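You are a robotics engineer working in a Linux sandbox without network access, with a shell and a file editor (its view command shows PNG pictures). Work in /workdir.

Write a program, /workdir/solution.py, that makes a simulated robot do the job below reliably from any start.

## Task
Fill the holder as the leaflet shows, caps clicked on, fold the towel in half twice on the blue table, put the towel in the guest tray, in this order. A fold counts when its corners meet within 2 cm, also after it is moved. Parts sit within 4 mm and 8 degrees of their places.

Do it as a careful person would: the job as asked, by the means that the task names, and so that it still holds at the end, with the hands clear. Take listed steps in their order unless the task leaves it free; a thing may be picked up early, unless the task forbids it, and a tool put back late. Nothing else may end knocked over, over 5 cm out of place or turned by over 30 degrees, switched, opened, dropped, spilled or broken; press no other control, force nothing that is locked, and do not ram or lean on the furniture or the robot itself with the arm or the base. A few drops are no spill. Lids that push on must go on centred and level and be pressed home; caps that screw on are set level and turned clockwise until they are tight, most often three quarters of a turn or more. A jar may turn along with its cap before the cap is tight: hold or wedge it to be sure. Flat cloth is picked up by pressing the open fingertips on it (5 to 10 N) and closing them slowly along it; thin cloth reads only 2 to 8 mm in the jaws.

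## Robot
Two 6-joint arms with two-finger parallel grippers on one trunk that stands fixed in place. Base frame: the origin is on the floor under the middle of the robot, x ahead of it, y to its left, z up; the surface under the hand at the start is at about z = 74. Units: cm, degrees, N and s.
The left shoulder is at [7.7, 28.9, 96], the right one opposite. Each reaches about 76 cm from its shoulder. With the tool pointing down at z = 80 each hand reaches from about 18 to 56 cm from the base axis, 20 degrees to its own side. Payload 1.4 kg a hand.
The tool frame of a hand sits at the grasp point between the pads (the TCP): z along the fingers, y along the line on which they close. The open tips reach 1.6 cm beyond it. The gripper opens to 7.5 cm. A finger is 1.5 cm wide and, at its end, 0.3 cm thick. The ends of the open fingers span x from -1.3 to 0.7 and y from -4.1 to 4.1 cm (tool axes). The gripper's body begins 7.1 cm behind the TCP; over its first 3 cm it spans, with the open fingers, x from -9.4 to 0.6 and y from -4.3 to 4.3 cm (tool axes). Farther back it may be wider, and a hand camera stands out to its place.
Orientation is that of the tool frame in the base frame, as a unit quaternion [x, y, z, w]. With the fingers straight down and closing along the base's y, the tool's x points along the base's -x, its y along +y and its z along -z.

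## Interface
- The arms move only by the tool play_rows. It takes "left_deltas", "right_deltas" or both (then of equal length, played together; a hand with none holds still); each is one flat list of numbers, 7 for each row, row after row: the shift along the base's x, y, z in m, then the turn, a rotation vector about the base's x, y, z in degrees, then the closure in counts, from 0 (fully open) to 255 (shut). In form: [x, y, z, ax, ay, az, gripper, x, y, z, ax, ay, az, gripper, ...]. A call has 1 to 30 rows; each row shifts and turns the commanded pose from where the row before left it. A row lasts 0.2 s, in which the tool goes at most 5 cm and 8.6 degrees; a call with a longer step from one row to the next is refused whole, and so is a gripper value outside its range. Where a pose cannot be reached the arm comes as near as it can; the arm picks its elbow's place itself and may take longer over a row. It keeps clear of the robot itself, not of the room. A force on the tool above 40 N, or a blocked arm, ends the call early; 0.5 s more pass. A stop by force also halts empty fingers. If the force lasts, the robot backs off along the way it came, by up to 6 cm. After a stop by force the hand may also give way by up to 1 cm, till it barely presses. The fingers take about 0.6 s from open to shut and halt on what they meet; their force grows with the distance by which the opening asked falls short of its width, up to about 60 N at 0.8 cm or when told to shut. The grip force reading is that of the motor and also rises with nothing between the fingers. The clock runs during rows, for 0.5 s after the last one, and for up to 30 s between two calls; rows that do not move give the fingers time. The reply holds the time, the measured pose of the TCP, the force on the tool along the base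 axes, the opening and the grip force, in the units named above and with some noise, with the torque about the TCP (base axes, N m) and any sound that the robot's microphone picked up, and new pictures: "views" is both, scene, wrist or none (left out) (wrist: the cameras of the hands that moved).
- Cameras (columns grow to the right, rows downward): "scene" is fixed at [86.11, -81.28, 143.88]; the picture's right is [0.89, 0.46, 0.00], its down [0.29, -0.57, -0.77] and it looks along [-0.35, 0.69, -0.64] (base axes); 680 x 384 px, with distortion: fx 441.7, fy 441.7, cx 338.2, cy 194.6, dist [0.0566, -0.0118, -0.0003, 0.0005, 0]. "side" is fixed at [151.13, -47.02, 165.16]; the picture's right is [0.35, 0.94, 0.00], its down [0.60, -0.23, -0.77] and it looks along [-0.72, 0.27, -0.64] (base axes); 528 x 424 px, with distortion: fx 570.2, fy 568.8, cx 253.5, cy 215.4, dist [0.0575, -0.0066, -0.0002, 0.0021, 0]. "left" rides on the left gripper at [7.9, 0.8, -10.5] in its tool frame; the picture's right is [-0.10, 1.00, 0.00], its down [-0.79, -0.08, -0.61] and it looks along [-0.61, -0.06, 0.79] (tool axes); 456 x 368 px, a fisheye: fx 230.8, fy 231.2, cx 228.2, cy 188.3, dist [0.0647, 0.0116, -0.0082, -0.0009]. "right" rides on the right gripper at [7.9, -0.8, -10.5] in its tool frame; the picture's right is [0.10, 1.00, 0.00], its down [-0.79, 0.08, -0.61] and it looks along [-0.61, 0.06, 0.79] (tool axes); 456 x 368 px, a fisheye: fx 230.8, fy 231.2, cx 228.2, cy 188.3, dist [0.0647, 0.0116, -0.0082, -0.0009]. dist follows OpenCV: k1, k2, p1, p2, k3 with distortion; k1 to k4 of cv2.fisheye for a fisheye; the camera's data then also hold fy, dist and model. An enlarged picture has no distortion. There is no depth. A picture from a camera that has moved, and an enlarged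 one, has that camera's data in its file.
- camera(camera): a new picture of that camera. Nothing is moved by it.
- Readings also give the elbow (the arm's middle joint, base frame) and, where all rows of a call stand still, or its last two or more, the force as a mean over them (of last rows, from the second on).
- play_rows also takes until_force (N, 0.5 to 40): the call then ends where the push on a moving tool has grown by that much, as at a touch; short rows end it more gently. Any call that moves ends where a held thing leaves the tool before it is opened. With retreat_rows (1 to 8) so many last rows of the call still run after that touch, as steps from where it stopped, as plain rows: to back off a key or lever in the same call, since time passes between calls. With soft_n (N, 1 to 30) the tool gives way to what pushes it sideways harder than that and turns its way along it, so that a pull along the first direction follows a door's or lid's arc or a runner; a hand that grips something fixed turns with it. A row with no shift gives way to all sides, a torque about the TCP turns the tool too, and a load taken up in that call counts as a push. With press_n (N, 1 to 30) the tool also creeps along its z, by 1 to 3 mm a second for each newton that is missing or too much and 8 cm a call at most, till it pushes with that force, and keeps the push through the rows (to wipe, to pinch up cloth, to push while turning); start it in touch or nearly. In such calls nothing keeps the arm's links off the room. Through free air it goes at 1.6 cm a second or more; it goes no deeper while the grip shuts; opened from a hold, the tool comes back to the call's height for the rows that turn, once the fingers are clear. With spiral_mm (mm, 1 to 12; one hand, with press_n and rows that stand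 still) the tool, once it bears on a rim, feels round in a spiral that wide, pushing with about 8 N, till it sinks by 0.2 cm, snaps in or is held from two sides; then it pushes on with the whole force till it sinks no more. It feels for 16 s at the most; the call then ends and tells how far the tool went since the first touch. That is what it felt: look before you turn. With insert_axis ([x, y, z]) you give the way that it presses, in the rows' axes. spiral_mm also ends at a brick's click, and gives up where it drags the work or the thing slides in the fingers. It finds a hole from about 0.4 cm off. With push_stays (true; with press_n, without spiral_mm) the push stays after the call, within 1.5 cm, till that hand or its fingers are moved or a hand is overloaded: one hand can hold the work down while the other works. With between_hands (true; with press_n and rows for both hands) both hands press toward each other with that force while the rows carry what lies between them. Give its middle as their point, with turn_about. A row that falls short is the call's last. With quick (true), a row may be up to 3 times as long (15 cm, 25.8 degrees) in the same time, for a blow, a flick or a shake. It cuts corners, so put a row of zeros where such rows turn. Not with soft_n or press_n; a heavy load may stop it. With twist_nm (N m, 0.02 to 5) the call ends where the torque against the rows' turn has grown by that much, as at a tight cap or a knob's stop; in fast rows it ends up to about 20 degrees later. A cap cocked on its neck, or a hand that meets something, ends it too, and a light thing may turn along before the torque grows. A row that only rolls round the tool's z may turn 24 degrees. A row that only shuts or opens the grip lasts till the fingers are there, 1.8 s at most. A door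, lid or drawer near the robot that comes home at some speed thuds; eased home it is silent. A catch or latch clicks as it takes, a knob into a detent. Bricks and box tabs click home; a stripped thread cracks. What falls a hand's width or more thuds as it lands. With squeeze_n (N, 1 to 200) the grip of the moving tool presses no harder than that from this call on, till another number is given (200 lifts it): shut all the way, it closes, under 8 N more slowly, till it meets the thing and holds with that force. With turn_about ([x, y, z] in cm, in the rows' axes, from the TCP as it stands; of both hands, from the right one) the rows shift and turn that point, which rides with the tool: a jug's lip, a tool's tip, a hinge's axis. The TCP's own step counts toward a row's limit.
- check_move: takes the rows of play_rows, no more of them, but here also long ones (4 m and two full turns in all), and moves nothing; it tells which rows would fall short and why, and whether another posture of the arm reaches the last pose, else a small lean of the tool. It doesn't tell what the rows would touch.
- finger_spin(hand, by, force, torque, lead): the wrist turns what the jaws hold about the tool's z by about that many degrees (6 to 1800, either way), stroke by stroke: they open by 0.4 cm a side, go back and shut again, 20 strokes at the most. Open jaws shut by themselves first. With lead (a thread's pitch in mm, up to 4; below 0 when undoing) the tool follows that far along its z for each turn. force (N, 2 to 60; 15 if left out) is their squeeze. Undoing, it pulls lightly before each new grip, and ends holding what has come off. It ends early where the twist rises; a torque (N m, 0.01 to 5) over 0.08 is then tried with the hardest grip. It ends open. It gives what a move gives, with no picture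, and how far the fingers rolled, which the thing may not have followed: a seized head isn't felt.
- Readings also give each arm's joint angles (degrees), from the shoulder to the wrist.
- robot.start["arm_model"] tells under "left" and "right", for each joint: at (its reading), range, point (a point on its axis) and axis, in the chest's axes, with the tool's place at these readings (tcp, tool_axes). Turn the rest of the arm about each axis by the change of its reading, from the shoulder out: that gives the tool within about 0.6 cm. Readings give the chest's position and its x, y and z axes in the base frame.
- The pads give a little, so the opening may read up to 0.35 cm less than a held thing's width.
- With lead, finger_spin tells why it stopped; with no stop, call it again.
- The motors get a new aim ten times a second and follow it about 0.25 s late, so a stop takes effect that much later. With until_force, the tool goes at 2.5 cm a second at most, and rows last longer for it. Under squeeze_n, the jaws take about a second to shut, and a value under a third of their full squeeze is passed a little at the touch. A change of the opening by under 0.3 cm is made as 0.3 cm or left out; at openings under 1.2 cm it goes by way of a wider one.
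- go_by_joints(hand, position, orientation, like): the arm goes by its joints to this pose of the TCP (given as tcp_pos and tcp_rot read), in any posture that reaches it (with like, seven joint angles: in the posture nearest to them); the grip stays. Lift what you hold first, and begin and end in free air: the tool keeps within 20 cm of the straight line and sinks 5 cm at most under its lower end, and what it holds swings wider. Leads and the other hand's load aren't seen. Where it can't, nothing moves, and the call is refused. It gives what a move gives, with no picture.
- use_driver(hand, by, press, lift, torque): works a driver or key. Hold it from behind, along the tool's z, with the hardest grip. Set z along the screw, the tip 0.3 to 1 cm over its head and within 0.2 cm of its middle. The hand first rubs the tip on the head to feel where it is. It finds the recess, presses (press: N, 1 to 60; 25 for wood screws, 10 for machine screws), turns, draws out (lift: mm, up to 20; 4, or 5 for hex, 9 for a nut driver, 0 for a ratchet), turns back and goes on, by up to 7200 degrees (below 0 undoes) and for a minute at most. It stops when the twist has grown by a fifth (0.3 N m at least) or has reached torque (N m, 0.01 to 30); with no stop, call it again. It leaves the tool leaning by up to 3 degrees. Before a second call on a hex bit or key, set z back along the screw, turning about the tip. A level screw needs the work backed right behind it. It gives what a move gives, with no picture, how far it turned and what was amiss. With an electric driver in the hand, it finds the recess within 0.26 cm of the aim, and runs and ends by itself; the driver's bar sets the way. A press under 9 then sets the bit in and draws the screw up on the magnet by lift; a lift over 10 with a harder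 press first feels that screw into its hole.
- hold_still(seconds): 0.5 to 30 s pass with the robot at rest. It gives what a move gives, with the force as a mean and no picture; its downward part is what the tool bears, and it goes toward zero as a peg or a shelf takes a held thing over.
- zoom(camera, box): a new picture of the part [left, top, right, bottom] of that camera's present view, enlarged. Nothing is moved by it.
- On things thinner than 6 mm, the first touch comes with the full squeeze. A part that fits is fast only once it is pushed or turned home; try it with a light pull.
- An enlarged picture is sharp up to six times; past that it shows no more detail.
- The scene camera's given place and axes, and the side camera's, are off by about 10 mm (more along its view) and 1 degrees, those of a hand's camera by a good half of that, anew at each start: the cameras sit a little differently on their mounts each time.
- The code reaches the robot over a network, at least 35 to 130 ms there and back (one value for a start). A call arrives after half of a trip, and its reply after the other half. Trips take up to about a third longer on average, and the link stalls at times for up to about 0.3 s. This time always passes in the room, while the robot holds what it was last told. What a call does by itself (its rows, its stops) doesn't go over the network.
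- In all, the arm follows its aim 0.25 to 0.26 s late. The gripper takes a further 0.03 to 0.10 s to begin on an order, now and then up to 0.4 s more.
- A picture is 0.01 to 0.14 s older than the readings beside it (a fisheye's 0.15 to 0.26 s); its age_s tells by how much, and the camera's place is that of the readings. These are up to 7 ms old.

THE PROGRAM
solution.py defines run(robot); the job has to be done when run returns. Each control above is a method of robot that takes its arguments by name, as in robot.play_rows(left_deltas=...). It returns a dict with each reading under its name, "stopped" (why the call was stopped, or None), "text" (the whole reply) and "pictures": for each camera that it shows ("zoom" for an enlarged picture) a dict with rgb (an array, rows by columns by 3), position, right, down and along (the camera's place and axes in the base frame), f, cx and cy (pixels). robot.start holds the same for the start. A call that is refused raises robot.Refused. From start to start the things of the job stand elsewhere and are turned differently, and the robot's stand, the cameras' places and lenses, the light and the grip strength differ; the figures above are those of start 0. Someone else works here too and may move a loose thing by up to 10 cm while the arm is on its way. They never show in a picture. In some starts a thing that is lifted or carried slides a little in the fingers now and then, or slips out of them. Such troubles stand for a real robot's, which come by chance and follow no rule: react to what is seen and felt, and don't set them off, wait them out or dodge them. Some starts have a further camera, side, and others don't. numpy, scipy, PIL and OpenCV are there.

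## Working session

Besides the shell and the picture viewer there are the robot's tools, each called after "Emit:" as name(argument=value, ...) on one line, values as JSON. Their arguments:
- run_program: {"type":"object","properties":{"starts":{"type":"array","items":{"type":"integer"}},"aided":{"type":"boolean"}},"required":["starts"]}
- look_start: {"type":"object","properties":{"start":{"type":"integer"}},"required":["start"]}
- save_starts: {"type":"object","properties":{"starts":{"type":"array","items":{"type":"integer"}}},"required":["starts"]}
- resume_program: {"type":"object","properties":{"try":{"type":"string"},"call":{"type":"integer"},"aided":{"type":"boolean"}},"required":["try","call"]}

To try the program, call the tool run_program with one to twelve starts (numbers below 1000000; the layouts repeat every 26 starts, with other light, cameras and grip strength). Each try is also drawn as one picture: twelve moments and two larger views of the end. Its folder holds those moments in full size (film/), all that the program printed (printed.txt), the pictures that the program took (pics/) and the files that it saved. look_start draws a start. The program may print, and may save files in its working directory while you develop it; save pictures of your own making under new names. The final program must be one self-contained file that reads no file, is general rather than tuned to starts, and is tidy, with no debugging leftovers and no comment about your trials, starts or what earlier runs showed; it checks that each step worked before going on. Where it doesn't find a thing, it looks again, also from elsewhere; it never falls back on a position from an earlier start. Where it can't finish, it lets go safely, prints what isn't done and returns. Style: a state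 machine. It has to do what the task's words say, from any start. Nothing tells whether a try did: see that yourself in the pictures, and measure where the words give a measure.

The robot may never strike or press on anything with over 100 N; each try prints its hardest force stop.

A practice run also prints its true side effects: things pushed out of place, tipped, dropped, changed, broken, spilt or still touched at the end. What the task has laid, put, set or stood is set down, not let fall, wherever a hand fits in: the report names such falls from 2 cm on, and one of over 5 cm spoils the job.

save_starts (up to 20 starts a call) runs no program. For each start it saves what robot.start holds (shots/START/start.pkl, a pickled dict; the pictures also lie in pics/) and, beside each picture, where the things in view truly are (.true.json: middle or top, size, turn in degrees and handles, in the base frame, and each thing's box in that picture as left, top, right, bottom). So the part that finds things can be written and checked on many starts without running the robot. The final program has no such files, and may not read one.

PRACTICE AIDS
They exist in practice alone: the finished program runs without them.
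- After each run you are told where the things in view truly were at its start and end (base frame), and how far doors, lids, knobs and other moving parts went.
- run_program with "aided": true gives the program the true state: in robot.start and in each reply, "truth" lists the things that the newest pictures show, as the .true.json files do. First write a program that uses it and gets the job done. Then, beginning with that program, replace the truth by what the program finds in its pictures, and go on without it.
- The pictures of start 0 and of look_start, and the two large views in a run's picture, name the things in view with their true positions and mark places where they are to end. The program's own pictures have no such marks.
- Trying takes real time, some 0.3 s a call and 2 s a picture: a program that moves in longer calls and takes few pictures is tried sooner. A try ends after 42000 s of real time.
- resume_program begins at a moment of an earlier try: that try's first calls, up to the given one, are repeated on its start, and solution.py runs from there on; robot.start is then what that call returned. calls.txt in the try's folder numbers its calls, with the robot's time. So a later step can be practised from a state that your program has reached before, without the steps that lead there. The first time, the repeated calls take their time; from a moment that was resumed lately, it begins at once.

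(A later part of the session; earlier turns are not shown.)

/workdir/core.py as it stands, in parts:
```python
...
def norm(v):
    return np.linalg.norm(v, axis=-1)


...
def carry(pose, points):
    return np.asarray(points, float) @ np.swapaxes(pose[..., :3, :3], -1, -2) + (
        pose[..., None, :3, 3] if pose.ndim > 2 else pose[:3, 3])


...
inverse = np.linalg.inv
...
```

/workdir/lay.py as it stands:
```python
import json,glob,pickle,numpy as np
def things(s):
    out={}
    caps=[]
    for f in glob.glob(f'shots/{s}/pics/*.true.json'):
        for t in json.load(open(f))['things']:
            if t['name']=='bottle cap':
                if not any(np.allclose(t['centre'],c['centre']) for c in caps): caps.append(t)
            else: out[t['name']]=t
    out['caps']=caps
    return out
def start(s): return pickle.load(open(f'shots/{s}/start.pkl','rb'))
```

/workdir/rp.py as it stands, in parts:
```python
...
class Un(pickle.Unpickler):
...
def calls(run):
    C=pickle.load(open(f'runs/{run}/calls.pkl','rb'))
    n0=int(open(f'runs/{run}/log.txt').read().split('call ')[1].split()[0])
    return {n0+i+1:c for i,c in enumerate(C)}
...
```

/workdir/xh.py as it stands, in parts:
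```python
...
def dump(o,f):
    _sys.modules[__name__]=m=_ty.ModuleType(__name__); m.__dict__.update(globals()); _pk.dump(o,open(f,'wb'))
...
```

```bash
cd /workdir && cat q35.py | head -30; python q35.py stow 114 | sed 's/\[ /[/g; s/  */ /g; s/ \]/]/g' | cut -c1-190; python - <<'E'
import pickle,numpy as np
C=pickle.load(open('runs/114_start272/calls.pkl','rb')); last=None
for i,(c,k,r) in enumerate(C):
    for t in r.get('truth') or []:
        if 'shampoo' in t['name']:
            p=np.array(t['centre'])
            if i>100 and (last is None or np.linalg.norm(p-last)>0.25): print(i+1,p,t.get('tilt'))
            last=p
E
```

```text
import glob,re,sys
for run in sorted(sum((glob.glob('runs/%s_*'%a) for a in sys.argv[2:]),[])):
    L=open(run+'/log.txt').read().split('\n'); st=None
    for i,l in enumerate(L):
        if l.startswith('=='): st=l.split()[1]
        if 'nip_hem' in l and st==sys.argv[1]:
            j=max(k for k in range(i-6,i) if 'squeeze_n' in L[k])
            F=lambda s:re.search(r'F(\[.*?\])',s).group(1)
            mv=next((re.search(r'moved (\[.*?\])',x).group(1) for x in L[i:i+8] if 'sight_corner' in x),'')
            sq=lambda s:re.sub(r'\s+',' ',s).replace('[ ','[')
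            print(run[-3:],sq(F(L[j])),sq(F(L[j+1])),'STOP' if 'stopped' in L[j+1] else '',sq(re.sub(r'calls \d+|stray.*?\]|\d: ','',l[23:])),sq(mv))
271 [-1.1 0.8 12.4] [-0.7 -3.6 13.2] right gap 0.94 52.9 nip [3. -0.3 0.1] tilt 35 side -1 {[3.3, 2.4, 3.9], [2.6, 0.9, 0.7], [3.8, 1.4, 1.5], [3.9, 1.6, 2.0]} 
271 [0.9 1.4 11.5] [-0.7 -1. 13.6] right gap 1.15 44.1 nip [2.9 -1.8 0.1] tilt 35 side -1 {[2.6, -0.4, 0.9], [2.8, 0.8, 2.3], [1.9, 0.8, 4.0], [2.4, -0.7, 0.6]} 
272 [0.8 1. 11.3] [-1.6 -4.3 16.5] right gap 1.28 44.7 nip [3. -1.1 0.1] tilt 12 side -1 {[1.2, 0.4, 0.9], [1.0, 1.5, 2.7], [0.3, 0.1, 3.8], [1.2, -0.2, 0.3]} 
272 [-0.6 2.5 13.5] [-0.8 -0.6 12.1] right gap 1.21 47.9 nip [3.1 -1.1 0.1] tilt 13 side -1 {[1.3, 0.6, 1.8], [1.5, -0.0, 1.0], [1.3, -0.3, 0.3], [1.3, 0.7, 3.7]} 
272 [2.3 1.1 16.] [-0.9 -2.2 15.3] right gap 1.17 49.9 nip [3.1 -1.4 0.1] tilt 12 side -1 {[1.1, 0.3, 1.8], [1.1, -0.2, 1.1], [0.5, -0.3, 0.2], [2.1, 0.9, 4.1]} 
272 [0.4 2. 11.4] [0.4 0.7 10.3] right gap 1.1 49.9 nip [3.4 -3.5 1.] tilt 13 side -1 {[1.0, -3.3, 4.1], [1.6, -2.3, 1.6], [1.9, -2.4, 2.6], [1.6, -2.1, 3.9]} 
274 [-1.5 -0.5 15.2] [-1.1 -1.2 14.2] right gap 1.17 59.4 nip [3.5 -1.5 0.4] tilt 35 side -1 {[2.0, -0.2, 3.3], [2.1, -1.4, 0.3], [2.6, -0.9, 0.9], [2.7, -0.3, 1.8]} 
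274 [-1.6 0.8 13.3] [-2.3 -2.8 14.9] right gap 1.06 53.3 nip [3.2 -0.9 0.4] tilt 35 side -1 {[2.6, -0.9, 0.3], [2.5, 0.5, 3.2], [3.4, 0.0, 1.7], [3.1, -0.5, 0.8]} 
276 [-0.3 0.6 12.] [-0.7 -2.1 14.3] right gap 1.07 55.1 nip [3.3 -1.6 0.2] tilt 28 side -1 {[2.1, -0.3, 1.6], [1.9, -0.8, 0.8], [1.4, -1.2, 0.3], [1.4, 0.7, 4.0]} 
276 [-0.5 -0.4 15.8] [-0.5 -0.4 12.8] right gap 1.04 57.1 nip [3.3 -1.3 0.2] tilt 28 side -1 {[1.6, -1.1, 0.5], [1.2, 0.1, 3.2], [1.8, 0.1, 1.9], [1.2, -0.6, 0.9]} 
276 [-2.7 -0.1 13.8] [-0.7 0.3 13.5] right gap 0.96 59.8 nip [3.1 -1.1 0.3] tilt 28 side -1 {[0.9, 0.0, 3.3], [1.4, -0.7, 0.4], [1.4, -0.2, 1.6], [1.5, 0.6, 2.9]} 
278 [-1.1 1.8 9.5] [0.6 -1.9 13.4] right gap 1.22 52.9 nip [3.1 -1.5 0.] tilt 5 side -1 {[1.0, -1.0, 0.3], [1.7, 0.0, 4.6], [1.7, 0.8, 3.4], [1.5, -0.6, 0.5]} 
279 [-0.6 0.4 17.4] [-2.4 -12.4 26.5] right gap 1.21 48.0 nip [3.3 -0.7 0.2] tilt 13 side -1 {[1.3, 1.0, 1.7], [1.5, 0.5, 1.1], [1.4, 0.3, 0.4], [2.0, 1.7, 3.9]} 
279 [-0.2 0.8 13.4] [0.4 -3.2 16.2] right gap 1.21 47.1 nip [3.3 -1.9 0.1] tilt 6 side -1 {[1.4, -0.6, 1.0], [1.1, 1.1, 1.7], [0.4, 0.5, 4.5], [1.3, -0.6, 0.5]} 
282 [-1.1 0.4 12.] [1. -2.5 13.1] right gap 1.26 46.9 nip [3.5 -0.9 0.2] tilt -9 side -1 {[2.4, 2.0, 3.0], [1.7, 0.8, 0.7], [1.3, -0.1, 0.9], [1.7, 0.7, 3.5]} 
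282 [-1. 0.5 15.] [0.6 -0.5 13.1] right gap 1.29 45.0 nip [3.3 -1.4 0.2] tilt -2 side -1 {[0.8, 0.4, 3.6], [1.8, 0.4, 0.3], [1.3, 0.9, 0.9], [1.7, 1.2, 1.6]} 
282 [-0.5 0.7 12.6] [0.5 -1.4 14.7] right gap 1.19 43.9 nip [3.3 -1.3 0.1] tilt -2 side -1 {[1.2, 0.6, 3.9], [1.4, -0.0, 0.2], [1.5, 0.4, 1.1], [1.3, 1.2, 2.0]} 
282 [0.5 0.9 14.3] [0. -1.8 13.4] right gap 1.23 48.7 nip [3.3 -1.5 0.1] tilt -3 side -1 {[1.0, -0.6, 0.3], [2.0, 0.1, 4.0], [1.5, 1.2, 3.6], [1.6, 0.1, 0.7]} 
284 [0.1 0.7 11.3] [0.7 -0.4 14.3] right gap 1.18 53.7 nip [3.3 -1.3 -0.1] tilt -9 side -1 {[2.0, 0.3, 4.0], [1.8, -0.1, 0.2], [1.7, 0.2, 1.1], [2.6, 0.6, 1.1]} 
284 [-0.4 1.1 11.5] [0.4 1.1 12.5] right gap 1.22 52.5 nip [3.2 -1.4 -0.1] tilt -2 side -1 {[1.4, -0.6, 0.3], [2.3, -0.9, 4.1], [2.6, 1.0, 3.7], [1.6, -0.1, 1.1]} 
284 [0.4 1.8 13.6] [0.2 0.2 12.7] right gap 1.07 54.9 nip [3.4 -1.4 0.] tilt -9 side -1 {[1.8, -0.2, 0.2], [3.0, -0.3, 4.1], [2.3, 0.4, 4.0], [2.7, -0.2, 0.8]} 
284 [0.5 2.4 11.5] [1.2 -1.3 13.5] right gap 1.18 55.0 nip [3.4 -1.3 0.1] tilt -9 side -1 {[1.6, -0.4, 0.3], [1.9, -0.5, 4.9], [2.0, 0.7, 2.0], [2.1, -0.2, 0.9]} 
286 [-0.7 0.2 13.8] [0.2 -1. 13.5] right gap 1.19 56.4 nip [3. -1.5 0.1] tilt 35 side -1 {[2.3, -0.3, 1.0], [2.6, 0.9, 2.4], [2.1, 0.1, 3.1], [2.2, -0.7, 0.5]} 
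286 [-1.7 0.9 13.] [1.5 -1. 14.4] right gap 0.94 60.3 nip [3. -1. 0.1] tilt 35 side -1 {[3.1, 0.5, 1.6], [2.9, -0.0, 0.9], [2.8, -0.4, 0.6], [2.5, 1.3, 3.4]} 
286 [-1.5 0.8 13.9] [-1.1 -0.5 13.4] right gap 1.08 59.3 nip [3. -2.1 0.1] tilt 34 side -1 {[2.8, -1.1, 1.1], [2.1, -0.4, 1.9], [1.5, 0.3, 4.0], [2.8, -1.5, 0.7]} 
290 [-1.8 0.9 13.5] [-1. -2.9 15.2] left gap 1.15 49.9 nip [3.1 -0.7 0.3] tilt 35 side -1 {[0.6, 0.7, 3.2], [0.7, -0.3, 0.2], [0.9, 0.3, 1.0], [0.7, 1.1, 2.0]} 
290 [-2. 0.7 14.7] [1.2 -0.6 13.] left gap 1.13 50.0 nip [3.3 -1.3 0.2] tilt 27 side -1 {[1.0, 0.3, 3.2], [1.6, -0.8, 0.3], [1.7, 0.6, 2.3], [1.0, 1.6, 3.5]} 
293 [-2. -0.4 15.] [-1.1 -2.9 14.8] right gap 1.05 54.0 nip [3.4 -1.3 0.4] tilt 28 side -1 {[2.2, -1.6, 0.3], [1.6, 0.1, 3.6], [2.0, 0.5, 3.4], [2.8, -1.2, 1.2]} 
293 [-0.4 0.8 13.1] [-0.8 -2.8 14.3] right gap 1.21 58.2 nip [2.8 -1.5 0.3] tilt 27 side -1 {[2.6, -1.6, 0.8], [0.8, -0.6, 2.2], [1.2, 0.6, 5.0], [1.9, -1.9, 0.5]} 
293 [-1. 0.7 12.7] [-0.1 -0.6 13.] right gap 1.16 58.8 nip [3. -2.1 0.2] tilt 27 side -1 {[1.4, -2.2, 1.3], [2.2, -2.7, 0.7], [1.6, -2.9, 0.4], [0.9, -1.0, 3.5]} 
293 [-1.3 0.6 12.8] [0.1 -0.9 13.8] right gap 1.09 53.6 nip [3.3 -1.6 0.3] tilt 35 side -1 {[2.3, -0.6, 4.0], [2.0, -2.3, 0.5], [1.6, -1.7, 1.2], [2.1, -1.2, 2.0]} 
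294 [-2.9 3.8 16.9] [-1. -1.6 13.] left gap 1.09 57.9 nip [3.6 -1.2 0.4] tilt 44 side -1 {[2.5, 1.0, 3.9], [2.3, -1.2, 0.3], [2.4, -0.7, 1.0], [2.4, 0.3, 2.1]} 
294 [-2.1 3.4 15.7] [0.7 -0.4 13.] left gap 0.94 58.3 nip [3.6 -1.7 0.3] tilt 43 side -1 {[2.0, 0.6, 3.6], [2.5, -1.1, 1.4], [2.0, -1.7, 0.5], [2.2, 0.3, 4.1]} 
294 [-1.8 2.6 15.3] [-1.6 0.9 15.2] left gap 1.07 54.5 nip [3.6 -1.8 0.3] tilt 35 side -1 {[2.4, 0.2, 3.9], [2.6, -1.5, 0.8], [2.3, -0.9, 1.5], [2.0, -0.1, 2.5]} 
294 [-4.9 5.7 21.5] [-6.6 -0.3 15.3] left gap 0.24 58.1 nip [2.9 0.7 0.1] tilt 44 side -1 {[2.5, 0.3, 0.2], [3.3, -0.2, 2.3], [3.9, 0.6, 1.4], [3.0, 0.5, 0.6]} 
142 [33.5 12.3 87.4] 1
144 [57.  -0.7 87.2] 1
146 [57.  -0.5 81.2] 1
148 [57.5 -0.9 80.5] 0
149 [57.4 -0.6 78.9] 0
151 [57.6 -0.7 78.5] 0
729 [58.1 -1.5 78.7] 20
```

```bash
cd /workdir && cat lw; ./lw 114_start272 715 735 230; echo; ./lw 114_start294 1030 1056 200
```

```text
#!/bin/bash
# lw RUN from to [width]
awk -v a=$2 -v b=$3 '$1+0>=a && $1+0>0{p=1} $1+0>b{exit} p{print}' runs/$1/log.txt | grep -v "approach \[" | sed "s/{'squeeze_n.*1\]}//; s/{'press_n.*1\]}//; s/look_with_either>//; s/>pass_through//; s/the commanded.*//" | cut -c1-${4:-190}
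715 t1391 look_at>travel 10  l [42.35 38.6  90.7 ] F[-0.6 -0.6  0. ] gap 7.5/0.0 
716 camera left _look2>look>picture
717 t1393 look_at>travel 6  l [42.51 21.54 90.52] F[-0.8  0.9  0.1] gap 7.5/0.1 
718 camera left _look2>look>picture
  ## view area 397 views 2 -> fold_lengthwise [[35.6, 31.6, 75.3], [48.1, 9.2, 74.7], [45.9, 14.2, 74.3], [36.0, 31.9, 74.5]] open 0.37 d03,12 0.5 5.5 01,23 25.7 20.3 02,13 20.2 25.7
  ## tips [('c3:0.5', 0.86, 0.33, 1.0), ('c0:8.6', 0.7, 0.41, 0.3), ('c2:0.8', 0.79, 0.34, 0.2), ('c1:0.8', 0.78, 0.33, 0.9), ('c1:11.5', 0.86, 0.29, 1.0), ('c3:12.1', 0.8, 0.33, 1.0)]
== fold_lengthwise call 718 real 3023
== spread_out call 718 real 3023
719 t1397 hover>travel 11  l [38.27 31.17 85.3 ] F[ 1.3  0.5 -0.5] gap 3.5/0.1 
720 camera left _look2>look>picture
721 t1398 take_hold>hover>line 4  l [36.7  30.53 78.93] F[-0.2 -0.3 -0.1] gap 3.5/0.1 
722 t1400 take_hold>hover>approach 4  l [36.57 30.46 76.82] F[-2.  -1.4  1.3] gap 3.5/0.1 
723 t1406 hover>travel 30  r [57.58  6.47 88.55] F[-2.7 -0.6 -0.7] gap 5.02/0.1 
724 t1407 hover>travel 2  r [56.13  9.77 88.01] F[-0.9 -0.4  0.2] gap 5.02/0.1 
725 camera right _look2>look>picture
726 t1409 take_hold>hover>line 4  r [57.36  8.05 81.59] F[-1.6 -0.6 -0.2] gap 5.02/0.0 
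727 t1410 take_hold>hover>approach 4  r [57.49  8.13 79.63] F[0.2 0.  0.3] gap 5.02/0.0 
728 t1412 spread_out>take_hold>take_hold 6 {'squeeze_n': 200} l [36.68 30.29 75.38] F[-2.2  0.1  9.6] gap 3.5/0.1 r [57.18  8.1  76.92] F[1.6 2.4 5.6] gap 4.99/0.0 
729 t1420 spread_out>take_hold>take_hold 9  l [37.75 30.72 75.15] F[-1.2  0.2  8.4] gap 0.79/22.8 r [57.24  7.29 76.74] F[-0.3  2.2  5.7] gap 0.4/9.2 
      nip_hem ## op 3.5 left calls 11 gap 0.79 22.8 stray [ 0.1 -0.1] nip [ 0.3 -2.1  0.3] tilt 12 side -1 {0: [-1.7, -1.2, 1.6], 3: [-1.5, -0.8, 0.2]}
      nip_hem ## op 5.0 right calls 11 gap 0.4 9.2 stray [-0.1 -0.2] nip [ 6.2 -1.5  0.2] tilt 35 side -1 {1: [-1.6, -5.8, 0.7]}
730 t1425 spread_out>sweep>sweep 23  l [ 27.44  32.8  103.6 ] F[ 1.  -1.3  0. ] gap 0.48/7.7 r [ 33.94   8.99 104.38] F[0.  0.7 0.6] gap 0.33/4.9 
731 t1426 lay_out>stretch>widen 2  l [ 27.31  33.58 103.62] F[-0.7 -0.2 -0.2] gap 0.48/7.3 r [ 33.96   8.4  104.43] F[0.1 1.4 0.4] gap 0.33/5.2 
732 t1427 lay_out>stretch>widen 2  l [ 27.02  34.35 103.57] F[ 0.  -0.1 -1.3] gap 0.48/7.0 r [ 34.23   7.59 104.48] F[0.7 1.  0.4] gap 0.33/5.3 
733 t1428 lay_out>stretch>widen 2  l [ 26.89  35.08 103.59] F[-0.4 -0.3  0.5] gap 0.48/7.6 r [ 34.39   6.86 104.39] F[ 0.9  0.2 -0.4] gap 0.33/5.8 
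734 t1429 lay_out>stretch>widen 2  l [ 26.53  35.76 103.52] F[ 0.3  0.3 -0.2] gap 0.48/7.5 r [ 34.6    6.17 104.42] F[-0.5  1.3  0.1] gap 0.33/5.2 
735 t1430 lay_out>stretch>widen 2  l [ 26.38  36.5  103.48] F[-0.3  0.1 -0.3] gap 0.48/7.4 r [ 34.82   5.34 104.44] F[0.1 0.8 0.4] gap 0.33/5.7 

1030 camera side look_at_tray>fixed_views>picture
1031 camera scene look_at_tray>fixed_views>picture
1032 t2076 park>travel 6  r [ 20.04 -49.77  99.57] F[1.  0.1 1.2] gap 7.5/0.1 
1033 t2082 hover>travel 26  l [33.54 -6.07 85.36] F[-0.9 -0.3  1.2] gap 7.42/0.0 
1034 camera left _look2>look>picture
      sight_corner ## left score 0.82 moved [-1.3  1.1 -0. ] {0: [1.8, -0.4, 0.3], 1: [2.7, -1.4, 2.5], 2: [2.9, -0.4, 2.0], 3: [2.1, -0.4, 0.8]} 
1035 t2083 take_hold>hover>line 4  l [32.83 -3.46 79.68] F[-0.8  0.6  0.3] gap 7.42/0.0 
1036 t2085 take_hold>hover>approach 4  l [32.83 -3.38 77.48] F[ 0.  -1.1  0.1] gap 7.42/0.0 
1037 t2087 take_stack>take_hold>take_hold 6 {'squeeze_n': 200} l [32.63 -3.57 76.12] F[-4.1  4.5 19.7] gap 7.38/0.1 
1038 t2091 take_stack>take_hold>take_hold 16  l [30.62 -6.79 75.42] F[-8.3 -1.3 15.4] gap 0.0/44.5 
1039 t2092 take_hold>take_hold>grip 1  l [30.95 -6.32 75.85] F[-8.6 -0.3 18.8] gap 1.42/0.1 
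1040 t2092 hover>rise>line 4  l [30.96 -6.32 75.9 ] F[-7.3  0.1 15.4] gap 1.46/0.0  left hand out of reach, approached as far as the arm can: row 1 (row 1: the arm would meet
1041 t2094 hover>rise>line 3  l [31.45 -6.4  76.17] F[-2.6  1.1  3.4] gap 1.49/0.1 
1042 t2096 hover>rise>line 6  l [31.89 -6.06 85.37] F[0.1 0.5 0. ] gap 1.5/0.1 
1043 t2097 hover>travel 5  l [33.47 -5.78 84.98] F[-0.8  1.1  0.2] gap 7.39/0.2 
1044 camera left _look2>look>picture
      sight_corner ## left score 0.86 moved [ 0.2 -1.2  3. ] {0: [2.0, -0.3, 0.3], 1: [2.9, -0.9, 2.5], 2: [3.3, -0.2, 1.8], 3: [2.5, -0.1, 0.9]} 
1045 t2099 take_hold>hover>line 4  l [33.13 -4.25 79.95] F[-1.1  0.6 -0.6] gap 7.39/0.1 
1046 t2100 take_hold>hover>approach 4  l [33.05 -4.29 77.75] F[0.4 0.6 0.4] gap 7.39/0.0 
1047 t2102 take_stack>take_hold>take_hold 6 {'squeeze_n': 200} l [32.98 -4.33 76.38] F[-4.9  5.7 21.5] gap 7.33/0.0 
1048 t2106 take_stack>take_hold>take_hold 16  l [31.07 -7.68 75.52] F[-6.6 -0.3 15.3] gap 0.24/58.1 
      nip_hem ## op 7.4 left calls 16 gap 0.24 58.1 stray [-0.5 -0.1] nip [2.9 0.7 0.1] tilt 44 side -1 {0: [2.5, 0.3, 0.2], 1: [3.3, -0.2, 2.3], 2: [3.9, 0.6, 1.4], 3: [3.0, 0.5, 0.6]}
1049 t2110 take_stack>sweep>sweep 16  l [45.91  6.87 99.7 ] F[-1.2  1.2 -1.2] gap 0.22/58.4 
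1050 t2118 lay_stack>sweep>sweep 29  l [ 28.48 -38.8  100.88] F[-0.2  0.8  0.3] gap 0.18/58.0 
1051 camera left _look2>look>picture
1052 camera side lay_stack>fixed_views>picture
1053 camera scene lay_stack>fixed_views>picture
1054 t2123 lay_stack>sweep>sweep 22  l [ 24.02 -20.92  77.66] F[ 0.3 -1.5  0.4] gap 0.14/58.5 
1055 t2125 lay_stack>release>release 6  l [ 23.8  -20.51  77.47] F[0.  1.  0.1] gap 4.02/0.1 
1056 t2128 release>rise>line 9  l [ 24.16 -20.86  86.66] F[ 0.2  1.  -0.7] gap 4.02/0.0 
  ## released [[23.5, -21.1, 74.8], [31.1, -12.9, 74.3], [30.6, -14.3, 74.9], [22.2, -21.8, 75.7]] open 0.36 d03,12 1.5 1.5 01,23 11.2 11.3 02,13 9.8 12.6
      release 
== view_towel call 1056 real 5221
```

```bash
cd /workdir && cat rp.py | head -30; cat > q37.py <<'E'
from rp import *
R={2:[],4:[]}
for f in sorted(glob.glob('runs/114_*/snap/look*.pkl')+glob.glob('runs/093_*/snap/look*.pkl')):
    name,c,v,T=Un(open(f,'rb')).load()
    if name not in('sight2','sight4'): continue
    n=int(name[-1]); q=carry(inverse(c.pose),T)*(1,c.side,1); q=q[norm(q[:,:2])<5]; q=q[np.argsort(q[:,2])]
    if len(q)!=n: continue
    e=carry(inverse(c.pose),v.eye)*(1,c.side,1)
    R[n].append((int(f.split('start')[1][:3]),e[0]/e[2],e[1]/e[2],q[0,0],q[-1,0],q[0,1],q[-1,1],q[:,0].min(),q[:,1].max()))
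import pickle; pickle.dump(R,open('/tmp/sight.pkl','wb'))
for n in R:
    A=np.array(R[n]); print(n,len(A))
    for col,outs in((1,(3,4,7)),(2,(5,6,8))):
        B=A[np.argsort(A[:,col])]
        for P in np.array_split(B,7): print('  slope %.2f'%P[:,col].mean(),'bottom/top/outermost',P[:,outs].mean(0).round(2),'sd',P[:,outs].std(0).round(2))
        print()
E
python q37.py
```

```text
"""offline replay helpers"""
import pickle,glob,os,sys
import core
from core import *
import lay
np.set_printoptions(precision=2,suppress=True,linewidth=200,legacy='1.25')
class Un(pickle.Unpickler):
    def find_class(self,m,n): return getattr(core,n) if hasattr(core,n) and 'numpy' not in m and m!='builtins' else super().find_class(m,n)
def snap(run,n): return Un(open(f'runs/{run}/snap/{n:03d}.pkl','rb')).load()[0]
def calls(run):
    C=pickle.load(open(f'runs/{run}/calls.pkl','rb'))
    n0=int(open(f'runs/{run}/log.txt').read().split('call ')[1].split()[0])
    return {n0+i+1:c for i,c in enumerate(C)}
def picture(run,C,n):
    (cam,p),=C[n][2]['pictures'].items(); p=dict(p); p['rgb']=cv2.imread(f'runs/{run}/my/{n:03d}_{cam}.png')[...,::-1].copy(); return cam,p
def start(run):
    f=f'runs/{run}/start.pkl'
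    return pickle.load(open(f,'rb')) if os.path.exists(f) else lay.start(int(run.split('start')[1]))
class Fake:
    class Refused(Exception): pass
    def __init__(s,run): s.start=start(run)
def draw(view,pts,col=(255,0,0),img=None,z=2):
    if img is None: img=cv2.resize(np.clip(view.image,0,255).astype(np.uint8),None,fx=z,fy=z,interpolation=cv2.INTER_CUBIC)
    for p in view.project(np.reshape(pts,(-1,3))):
        if np.isfinite(p).all() and abs(p).max()<5000: cv2.circle(img,tuple(np.round((p+.5)*z-.5).astype(int).tolist()),1,col,-1)
    return img
def show(imgs,cols=3,f='v/a.png'):
    h=max(i.shape[0] for i in imgs); w=max(i.shape[1] for i in imgs); rows=-(-len(imgs)//cols)
    M=np.zeros((rows*h,min(cols,len(imgs))*w,3),np.uint8)
    for k,i in enumerate(imgs): M[k//cols*h:k//cols*h+i.shape[0],k%cols*w:k%cols*w+i.shape[1]]=i
2 132
  slope -0.49 bottom/top/outermost [0.74 0.53 0.48] sd [0.57 0.76 0.7 ]
  slope -0.38 bottom/top/outermost [0.62 0.36 0.25] sd [0.3  0.51 0.42]
  slope -0.33 bottom/top/outermost [ 0.22 -0.21 -0.26] sd [0.56 0.43 0.41]
  slope -0.29 bottom/top/outermost [0.43 0.38 0.16] sd [0.56 0.46 0.43]
  slope -0.23 bottom/top/outermost [0.33 0.34 0.23] sd [0.37 0.42 0.39]
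  slope -0.17 bottom/top/outermost [ 0.03  0.43 -0.01] sd [0.32 0.4  0.32]
  slope -0.13 bottom/top/outermost [0.17 0.48 0.15] sd [0.52 0.54 0.52]

  slope -0.65 bottom/top/outermost [-0.41 -0.36 -0.25] sd [0.7  0.5  0.58]
  slope -0.58 bottom/top/outermost [-0.15 -0.14 -0.05] sd [0.39 0.29 0.31]
  slope -0.55 bottom/top/outermost [-0.29 -0.3  -0.18] sd [0.46 0.39 0.39]
  slope -0.26 bottom/top/outermost [-0.56 -0.91 -0.45] sd [0.48 0.69 0.4 ]
  slope 0.03 bottom/top/outermost [-0.11 -0.94 -0.11] sd [0.36 0.35 0.36]
  slope 0.07 bottom/top/outermost [-0.12 -0.91 -0.12] sd [0.38 0.4  0.38]
  slope 0.11 bottom/top/outermost [ 0.08 -0.56  0.16] sd [0.54 0.41 0.46]

4 59
  slope -0.61 bottom/top/outermost [1.72 1.87 1.52] sd [0.65 0.74 0.65]
  slope -0.56 bottom/top/outermost [1.84 1.92 1.6 ] sd [0.4  0.68 0.46]
  slope -0.50 bottom/top/outermost [1.33 1.48 1.11] sd [0.66 0.71 0.75]
  slope -0.37 bottom/top/outermost [0.91 1.03 0.63] sd [0.47 0.64 0.29]
  slope -0.29 bottom/top/outermost [0.56 0.97 0.41] sd [0.3  0.58 0.26]
  slope -0.22 bottom/top/outermost [0.69 0.77 0.57] sd [0.19 0.34 0.23]
  slope -0.11 bottom/top/outermost [0.99 1.28 0.93] sd [0.18 0.45 0.18]

  slope -0.06 bottom/top/outermost [-0.3  -1.54 -0.13] sd [0.44 0.35 0.33]
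  slope 0.01 bottom/top/outermost [ 0.03 -1.26  0.16] sd [0.34 0.38 0.32]
  slope 0.04 bottom/top/outermost [-0.65 -1.74 -0.33] sd [0.57 0.41 0.45]
  slope 0.06 bottom/top/outermost [-0.53 -1.68 -0.31] sd [0.42 0.38 0.38]
  slope 0.07 bottom/top/outermost [-0.21 -1.2   0.1 ] sd [0.56 0.51 0.41]
  slope 0.08 bottom/top/outermost [-0.7  -1.79 -0.35] sd [0.44 0.44 0.28]
  slope 0.11 bottom/top/outermost [-0.46 -1.54 -0.15] sd [0.15 0.36 0.18]
```

```bash
cd /workdir && cat src/f_holder.py
```

```text
# ---------------------------------------------------------------------------------------------
# Looking round, and carrying bottles and caps
# ---------------------------------------------------------------------------------------------

# The fingers' slant against a thing's own axis, and their tilt in the room that the table allows.
SLANTS = (-135, -90, -46, -40, -32, -22, -12, 0, 10, 20, 30, 38, 45, 50, 52.5, 54.5, 60, 65, 90, 135)
TILT_RANGE = (-46, 65)
SWIVELS = np.arange(-105, 106, 15)
CAMERA_ON_TOOL = np.array([7.9, 0, -10.5])
FREE_SIGHT = np.array([-0.26, 0, 0.965])
CAP_SEAT = 6.2
# Where the load is first set on a rim, along and across the hand's heading: a soft wrist slides it ahead.
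STARTS = ((-0.22, 0, 0), (-0.22, 0.3, 0), (-0.22, -0.3, 0))


def in_sight(poses, target):
    """Whether the hand's camera sees the target past the robot's body."""
    return body_gap(np.linspace(place(poses @ shift(CAMERA_ON_TOOL)), target, 16, axis=-2)).min(-1) > 0.5


def viewpoints(arm, target, distances=(22, 28, 35)):
    """Free poses, with their joint angles, from which the hand's camera sees the target past the fingers."""
    swivel, tilt, roll, distance = grid([-70, -35, 0, 35, 70], [-30, -15, 0, 20, 40], [-45, 0, 45], distances).T
    poses = tool_pose(target, arm.heading_to(target) + swivel, tilt, roll)
    poses = poses @ shift(-CAMERA_ON_TOOL - np.outer(distance, FREE_SIGHT))
    angles, slack = arm.reach(poses)
    poses, angles = poses[slack > 4], angles[slack > 4]
    free = (arm.room(angles) > 1.5) & in_sight(poses, target)
    return poses[free], angles[free]


def look_at(arm, target, distances=(22, 28, 35), novelty=1.0, steep=0.0):
    """Looks at a point from a posture that is near at hand yet unlike the earlier ones."""
    poses, angles = viewpoints(arm, target, distances)
    earlier = np.array([shot[1] for shot in arm.calibration.shots[arm.hand]])
    news = norm((angles[:, None] - earlier) * (1.5, 1.5, 1.5, 1, 1, 0.6)).min(1)
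    slant = np.degrees(np.arccos(unit(place(poses @ shift(CAMERA_ON_TOOL)) - target)[:, 2]))
    for index in np.argsort(0.3 * norm(angles - arm.angles) - novelty * np.minimum(news, 70) + steep * slant)[:3]:
        try:
            arm.route(angles[index])
        except Trouble:
            continue
        arm.travel(poses[index], FULL_OPENING if arm.load is None else None)
        return arm.look()
    return None


def look_with_either(arms, target, novelty, steep=0.0):
    """A picture of a point by the hand that is better placed for it, or none."""
    for arm in sorted(arms, key=lambda arm: abs(norm(target[:2] - arm.linkage.base[:2]) - 25)):
        if len(viewpoints(arm, target)[0]) or norm(place(arm.other.pose) - target) < 35:
            arm.other.park()
            arm.rise()
            view = look_at(arm, target, (28, 34, 40) if steep else (22, 28, 35), novelty, steep)
            if view:
                return [view]
    return []


def grasp_on(kind, slant):
    """The tool's pose in a thing's axes: a bottle is held by its far end, a cap with the very tips."""
    flip = 180.0 * (abs(slant) > 90)
    slant = wrap(slant - flip)
    sine, cosine = np.sin(np.radians(slant)), np.cos(np.radians(slant))
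    if kind == CAP:
        height, back = 0.4 + 0.65 * abs(sine) + 1.6 * cosine, 0.9 * sine
    else:
        height, back = np.where(abs(slant) > 47, 4.9, 4.3), 0.55 * sine
    middle = middle_of(kind)
    return shift(middle) @ turn(1, flip) @ tool_pose(np.stack([-back, 0 * back, height], -1) - middle, 0, slant)


def stances(arm, foot, attitude, heading=None):
    """Headings and attitudes under which a thing can be gripped; a thing yet to be laid points away."""
    around = arm.heading_to(foot) + SWIVELS
    if attitude != 90:
        return grid(np.r_[around, 0, 90 * arm.linkage.side], [attitude])
    if heading is None:
        return np.r_[grid(around[abs(SWIVELS) < 80], [90]), grid(around[abs(SWIVELS) > 100], [-90])]
    return np.array([[heading, 90], [heading + 180, -90]])


def grasp_options(arms, kind, foot, margin, skip, attitude=0, heading=None):
    """For each hand and slant, the cheapest stance in which the hand can come down on a thing here."""
    options = {}
    for arm in arms:
        choices = np.array([(slant, *stance) for slant in SLANTS for stance in stances(arm, foot, attitude, heading)
                            if TILT_RANGE[0] <= wrap(slant - stance[1]) <= TILT_RANGE[1]])
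        slant, headings, attitudes = choices.T
        poses = resting(kind, foot, headings, attitudes) @ grasp_on(kind, slant)
        rise = CEILING + 1.5 - foot[2] if foot[2] < CEILING - 3 else 4.5
        angles, slack = arm.reach(raised(poses, np.linspace(0, 1, 5)[:, None] * rise))
        slack = np.minimum(slack[:3].min(0), slack.min(0) + 1.2)
        usable = np.flatnonzero(slack > 0.6)
        if not len(usable):
            continue
        opening = width_of(kind) + margin
        centres, radii = arm.balls(angles[:, usable], opening, loaded=False)
        things = np.minimum(arm.scene.gap(centres, skip), centres[..., 2] - TABLE_Z + 0.2 + 9 * (radii < 1.3)) - radii
        things = things.min((0, 2))
        body, least = (arm.body_room(angles[:, usable], opening, guard).min(0) for guard in (0.9, 0.2))
        towel = (arm.scene.heap_gap(centres[0]) - radii).min(-1)
        costs = (1.5 / np.clip(things, 0.1, 2.5) + 0.5 / np.clip(body, 0.1, 2) + 12 * np.clip(0.1 - body, 0, 1)
                 + 0.8 * np.clip(1 - towel, 0, 4)
                 + 6 / np.clip(slack[usable], 1, 12) + abs(wrap(slant - attitudes)[usable] - 5) / 25
                 + abs(wrap(headings[usable] - arm.heading_to(foot))) / 90
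                 + 6 * ~in_sight(raised(poses[usable], 2.0), foot + UP))
        for index in np.argsort(-costs):
            if things[index] > 0.3 and least[index] > 0.1:
                options[arm, slant[usable[index]]] = (costs[index], choices[usable[index], 1:])
    return options


class Carry:
    """One way to take a thing from where it rests to a target: hand, slant and both stances."""

    def __init__(self, thing, key, pick, target, put, final):
        self.thing, (self.arm, self.slant), self.target, self.final = thing, key, target, final
        self.cost, self.pick, self.put = pick[0] + put[0], pick[1], put[1]
        self.setbacks, self.snaps = 0, self.arm.link.snaps

    @property
    def snapped(self):
        return self.thing.kind == CAP and self.final and self.arm.link.snaps > self.snaps


def pick_options(arms, thing):
    scene = arms[0].scene
    return grasp_options(arms, thing.kind, scene.foot(thing), 2.4, [thing], thing.attitude, scene.heading(thing))


def cheapest_carry(thing, picks, target, puts, final=False):
    carries = [Carry(thing, key, picks[key], target, puts[key], final) for key in picks if key in puts]
    return min(carries, key=lambda way: way.cost, default=None)


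def relay(arms, thing, picks, puts=None, attitude=0):
    """A carry to a free place on the table; with `puts`, one from which another grasp reaches the goal."""
    scene = arms[0].scene
    spots = grid(np.arange(24, 66, 3), np.arange(-30, 60, 3), [TABLE_Z])
    room = np.minimum(scene.gap(spots + UP, [thing]), scene.heap_gap(spots + UP)) - 2.5 * (attitude == 90)
    free = (room > 3.5) & (scene.inset(spots) > 5)
    awkward = -2 * np.minimum(room, 7)
    for options in (picks, puts) if puts else (picks,):
        usual = [abs(norm(spots[:, :2] - arm.linkage.base[:2]) - (26 if attitude else 42 + 0.3 * slant))
                 for arm, slant in options if attitude or abs(slant) < 90]
        awkward = awkward + np.maximum(np.min(usual or [0], 0), 2 if attitude else 6)
    best, tried = None, []
    for target in spots[free][np.argsort(awkward[free])]:
        if all(norm(target - other) > 4 for other in tried):
            tried.append(target)
            there = grasp_options(arms, thing.kind, target, 2.4, [thing], attitude)
            way = cheapest_carry(thing, picks, target, there)
            onward = cheapest_carry(thing, there, None, puts) if puts else way
            if way and onward and (best is None or way.cost + onward.cost < best.cost):
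                way.cost += onward.cost
                best = way
        if len(tried) >= (8 if best else 30):
            break
    return best


def plan_carry(arms, thing, target, bottle):
    """The best next carry of a thing toward its target: straight there, or by way of the table."""
    picks, puts = pick_options(arms, thing), grasp_options(arms, thing.kind, target, 1.0, [thing, bottle])
    if not picks or not puts:
        return None
    way = cheapest_carry(thing, picks, target, puts, True)
    if way is None or way.cost > 14:
        other = relay(arms, thing, picks, puts)
        way = other if way is None or (other and other.cost < way.cost - 2) else way
    if way is None and thing.attitude:
        way = relay(arms, thing, picks) or relay(arms, thing, picks, puts, 90) or relay(arms, thing, picks, None, 90)
    return way


def pick_up(way):
    """Comes down on a thing, looking on the way, grips it and lifts it."""
    arm, thing, scene = way.arm, way.thing, way.arm.scene
    opening, planned = width_of(thing.kind) + 2.4, scene.foot(thing)
    lay, attitude = scene.heading(thing), thing.attitude
    nominal = grasp_on(thing.kind, way.slant)

    def grasp():
        turned = wrap(scene.heading(thing) - lay) * (attitude == 90)
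        moved = norm(scene.foot(thing) - planned) > 1.5 or abs(turned) > 20 or thing.attitude != attitude
        if moved or thing not in scene.things:
            raise Trouble(f'the {NAMES[thing.kind]} is not as it was seen before')
        return resting(thing.kind, scene.foot(thing), way.pick[0] + turned, way.pick[1]) @ nominal

    arm.other.park()
    views = [] if in_sight(raised(grasp(), 2.0), planned + UP) else [look_at(arm, planned, novelty=0)]
    arm.travel(arm.lifted(grasp(), opening), opening)
    views.append(arm.look())
    arm.approach(raised(grasp(), 3.5 if attitude == 90 else 2.0))
    views.append(arm.look())
    if not any(view and scene.shows(view, thing) for view in views):
        scene.lose(thing, planned)
    arm.approach(grasp(), 1.0)
    arm.look()
    if norm(arm.miss(grasp())) > 0.25:
        arm.line(grasp())
    arm.grip(0, squeeze_n=45 if thing.kind == CAP else 30)
    if abs(arm.gap - width_of(thing.kind) + 0.15) > 0.5:
        gap = arm.gap
        arm.grip(opening)
        scene.lose(thing, planned)
        raise Trouble(f'the fingers closed to {gap} cm on the {NAMES[thing.kind]}')
    error = difference(np.eye(4), inverse(arm.pose) @ grasp())
    arm.load, arm.grasp = thing, twist(error * (1, 0, 1, 0, 1, 0)) @ inverse(nominal)
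    scene.things.remove(thing)
    arm.rise()
    check_load(arm)


def check_load(arm):
    """Looks whether the held thing is still there and whether it has slid down between the fingers."""
    kind, view = arm.load.kind, arm.look()
    if arm.gap < width_of(kind) - 0.9:
        raise Trouble(f'the {NAMES[kind]} has left the fingers')
    held = arm.pose @ arm.grasp
    freedom = np.c_[[-UP, 0.02 * arm.pose[:3, 1]], np.zeros((2, 3))]
    fits = [fit_outline(view, shape_of(kind), raised(held, -slide), freedom, 0.5) for slide in (0, 0.6, 1.2)]
    pose, quality, spread = max(fits, key=lambda fit: np.linalg.eigvalsh(fit[2])[0])
    slide = held[2, 3] - pose[2, 3]
    plain_to_see = unit(view.eye - place(held))[2] < 0.9 and quality > 0.25 and np.linalg.eigvalsh(spread)[0] > 3
    if plain_to_see and 0.25 < abs(slide) < 1.5:
        arm.grasp = inverse(arm.pose) @ raised(held, -slide)


def let_go(arm, margin=1.0):
    arm.grip(width_of(arm.load.kind) + margin)
    arm.load = None


def load_foot(arm):
    return place(arm.pose @ arm.grasp)


def bring(way, target):
    """Carries the load over a target, which may change with each look. Gives the pose at an offset from it."""
    arm, planned = way.arm, target()

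    def over(offset):
        if norm(target() - planned) > 2:
            raise Trouble('the holder has been moved')
        return resting(arm.load.kind, target() + offset, *way.put) @ inverse(arm.grasp)

    arm.travel(arm.lifted(over(3.5 * UP), arm.gap))
    check_load(arm)
    return over


def set_down(way):
    arm, kind = way.arm, way.thing.kind
    over = bring(way, lambda: way.target)
    arm.approach(over(1.5 * UP))
    arm.line(over(-0.3 * UP), 0.5)
    middle = carry(arm.pose @ arm.grasp, middle_of(kind))
    thing = arm.scene.add(kind, middle, 1.3, 1.0, *way.put)
    thing.failures, thing.votes = way.thing.failures, 1
    let_go(arm, 2.4)
    arm.rise()
    arm.look()


def feel_round(way, pose_at, middle):
    """Bears lightly on the rim and feels round its middle in a growing spiral. Tells whether the load has sunk in.

    The spiral is kept centred against the slide that a soft wrist gives. A cap that sinks far off lies beside the neck.
    """
    arm, heights, ahead, slide, spiral = way.arm, [], level(way.put[0]), 0.0, [0 * UP]
    arm.line(pose_at(0 * UP), 0.4)
    for stroke in range(7):
        miss = load_foot(arm) - middle
        heights.append(miss[2])
        if way.snapped or heights[-1] < np.clip(max(heights) - 0.45, -0.65 + 0.1 * (stroke > 0), -0.38):
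            return way.snapped or arm.load.kind != CAP or norm(miss[:2]) < 0.7
        slide = np.clip(slide + 0.7 * (miss - spiral[-1]) @ ahead, -0.8, 0.8)
        turns = stroke + np.arange(1, 7) / 6
        spiral = carry(turn(2, way.put[0]), level(180 - 270 * turns) * (1, 1.5, 0) * (0.3 + 0.1 * turns[:, None]))
        if stroke < 6:
            arm.pass_by([pose_at(offset - slide * ahead) for offset in spiral])
    return False


def fit_in(way, target, depth):
    """Lowers the load into (or over) an opening of this depth. Gives the pose in which it would be home."""
    arm, over = way.arm, bring(way, target)
    for start in carry(turn(2, way.put[0]), STARTS) + depth * UP:
        arm.approach(over(start + 1.5 * UP))
        arm.look()
        arm.approach(over(start + 0.6 * UP), 0.7)
        sunk = feel_round(way, lambda offset: over(start + offset - 1.1 * UP), target() + depth * UP)
        arm.scene.renew_holder(sigma=0.15)
        if sunk:
            arm.line(over((depth - 1) * UP), 0.5)
            return over(0 * UP)
        arm.line(arm.lifted(over(start + 3 * UP), arm.gap))
        check_load(arm)
    raise Trouble(f'the {NAMES[arm.load.kind]} does not go into its place')


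def seat_bottle(way):
    arm, scene, kind = way.arm, way.arm.scene, way.thing.kind
    arm.line(raised(fit_in(way, lambda: scene.hole(kind), HOLDER_TOP - SEAT_Z), -0.1), 0.5)
    scene.add(kind, scene.hole(kind), 2.0, 0.15).seated = True
    let_go(arm)
    arm.rise()
    arm.look()


def press_cap(way, bottle):
    """Sets the cap over the neck and bears down on it, harder and harder, till it snaps."""
    arm, scene = way.arm, way.arm.scene
    fit_in(way, lambda: scene.foot(bottle) + CAP_SEAT * UP, 1.0)
    touching, foot, force = arm.read_pose, load_foot(arm), 0
    while force < 34 and not way.snapped and norm(load_foot(arm) - foot) < 0.5 + 0.065 * force:
        harder = force + (10 if force == 0 else 5)
        arm.push(touching, foot, (force, harder))
        force = harder
    if force:
        arm.push(touching, foot, (force, 0))
    scene.renew_holder()
    if not way.snapped:
        raise Trouble(f'the cap does not snap onto the {NAMES[bottle.kind]}')
    bottle.capped = True
    let_go(arm)
    arm.rise()
    arm.look()
```

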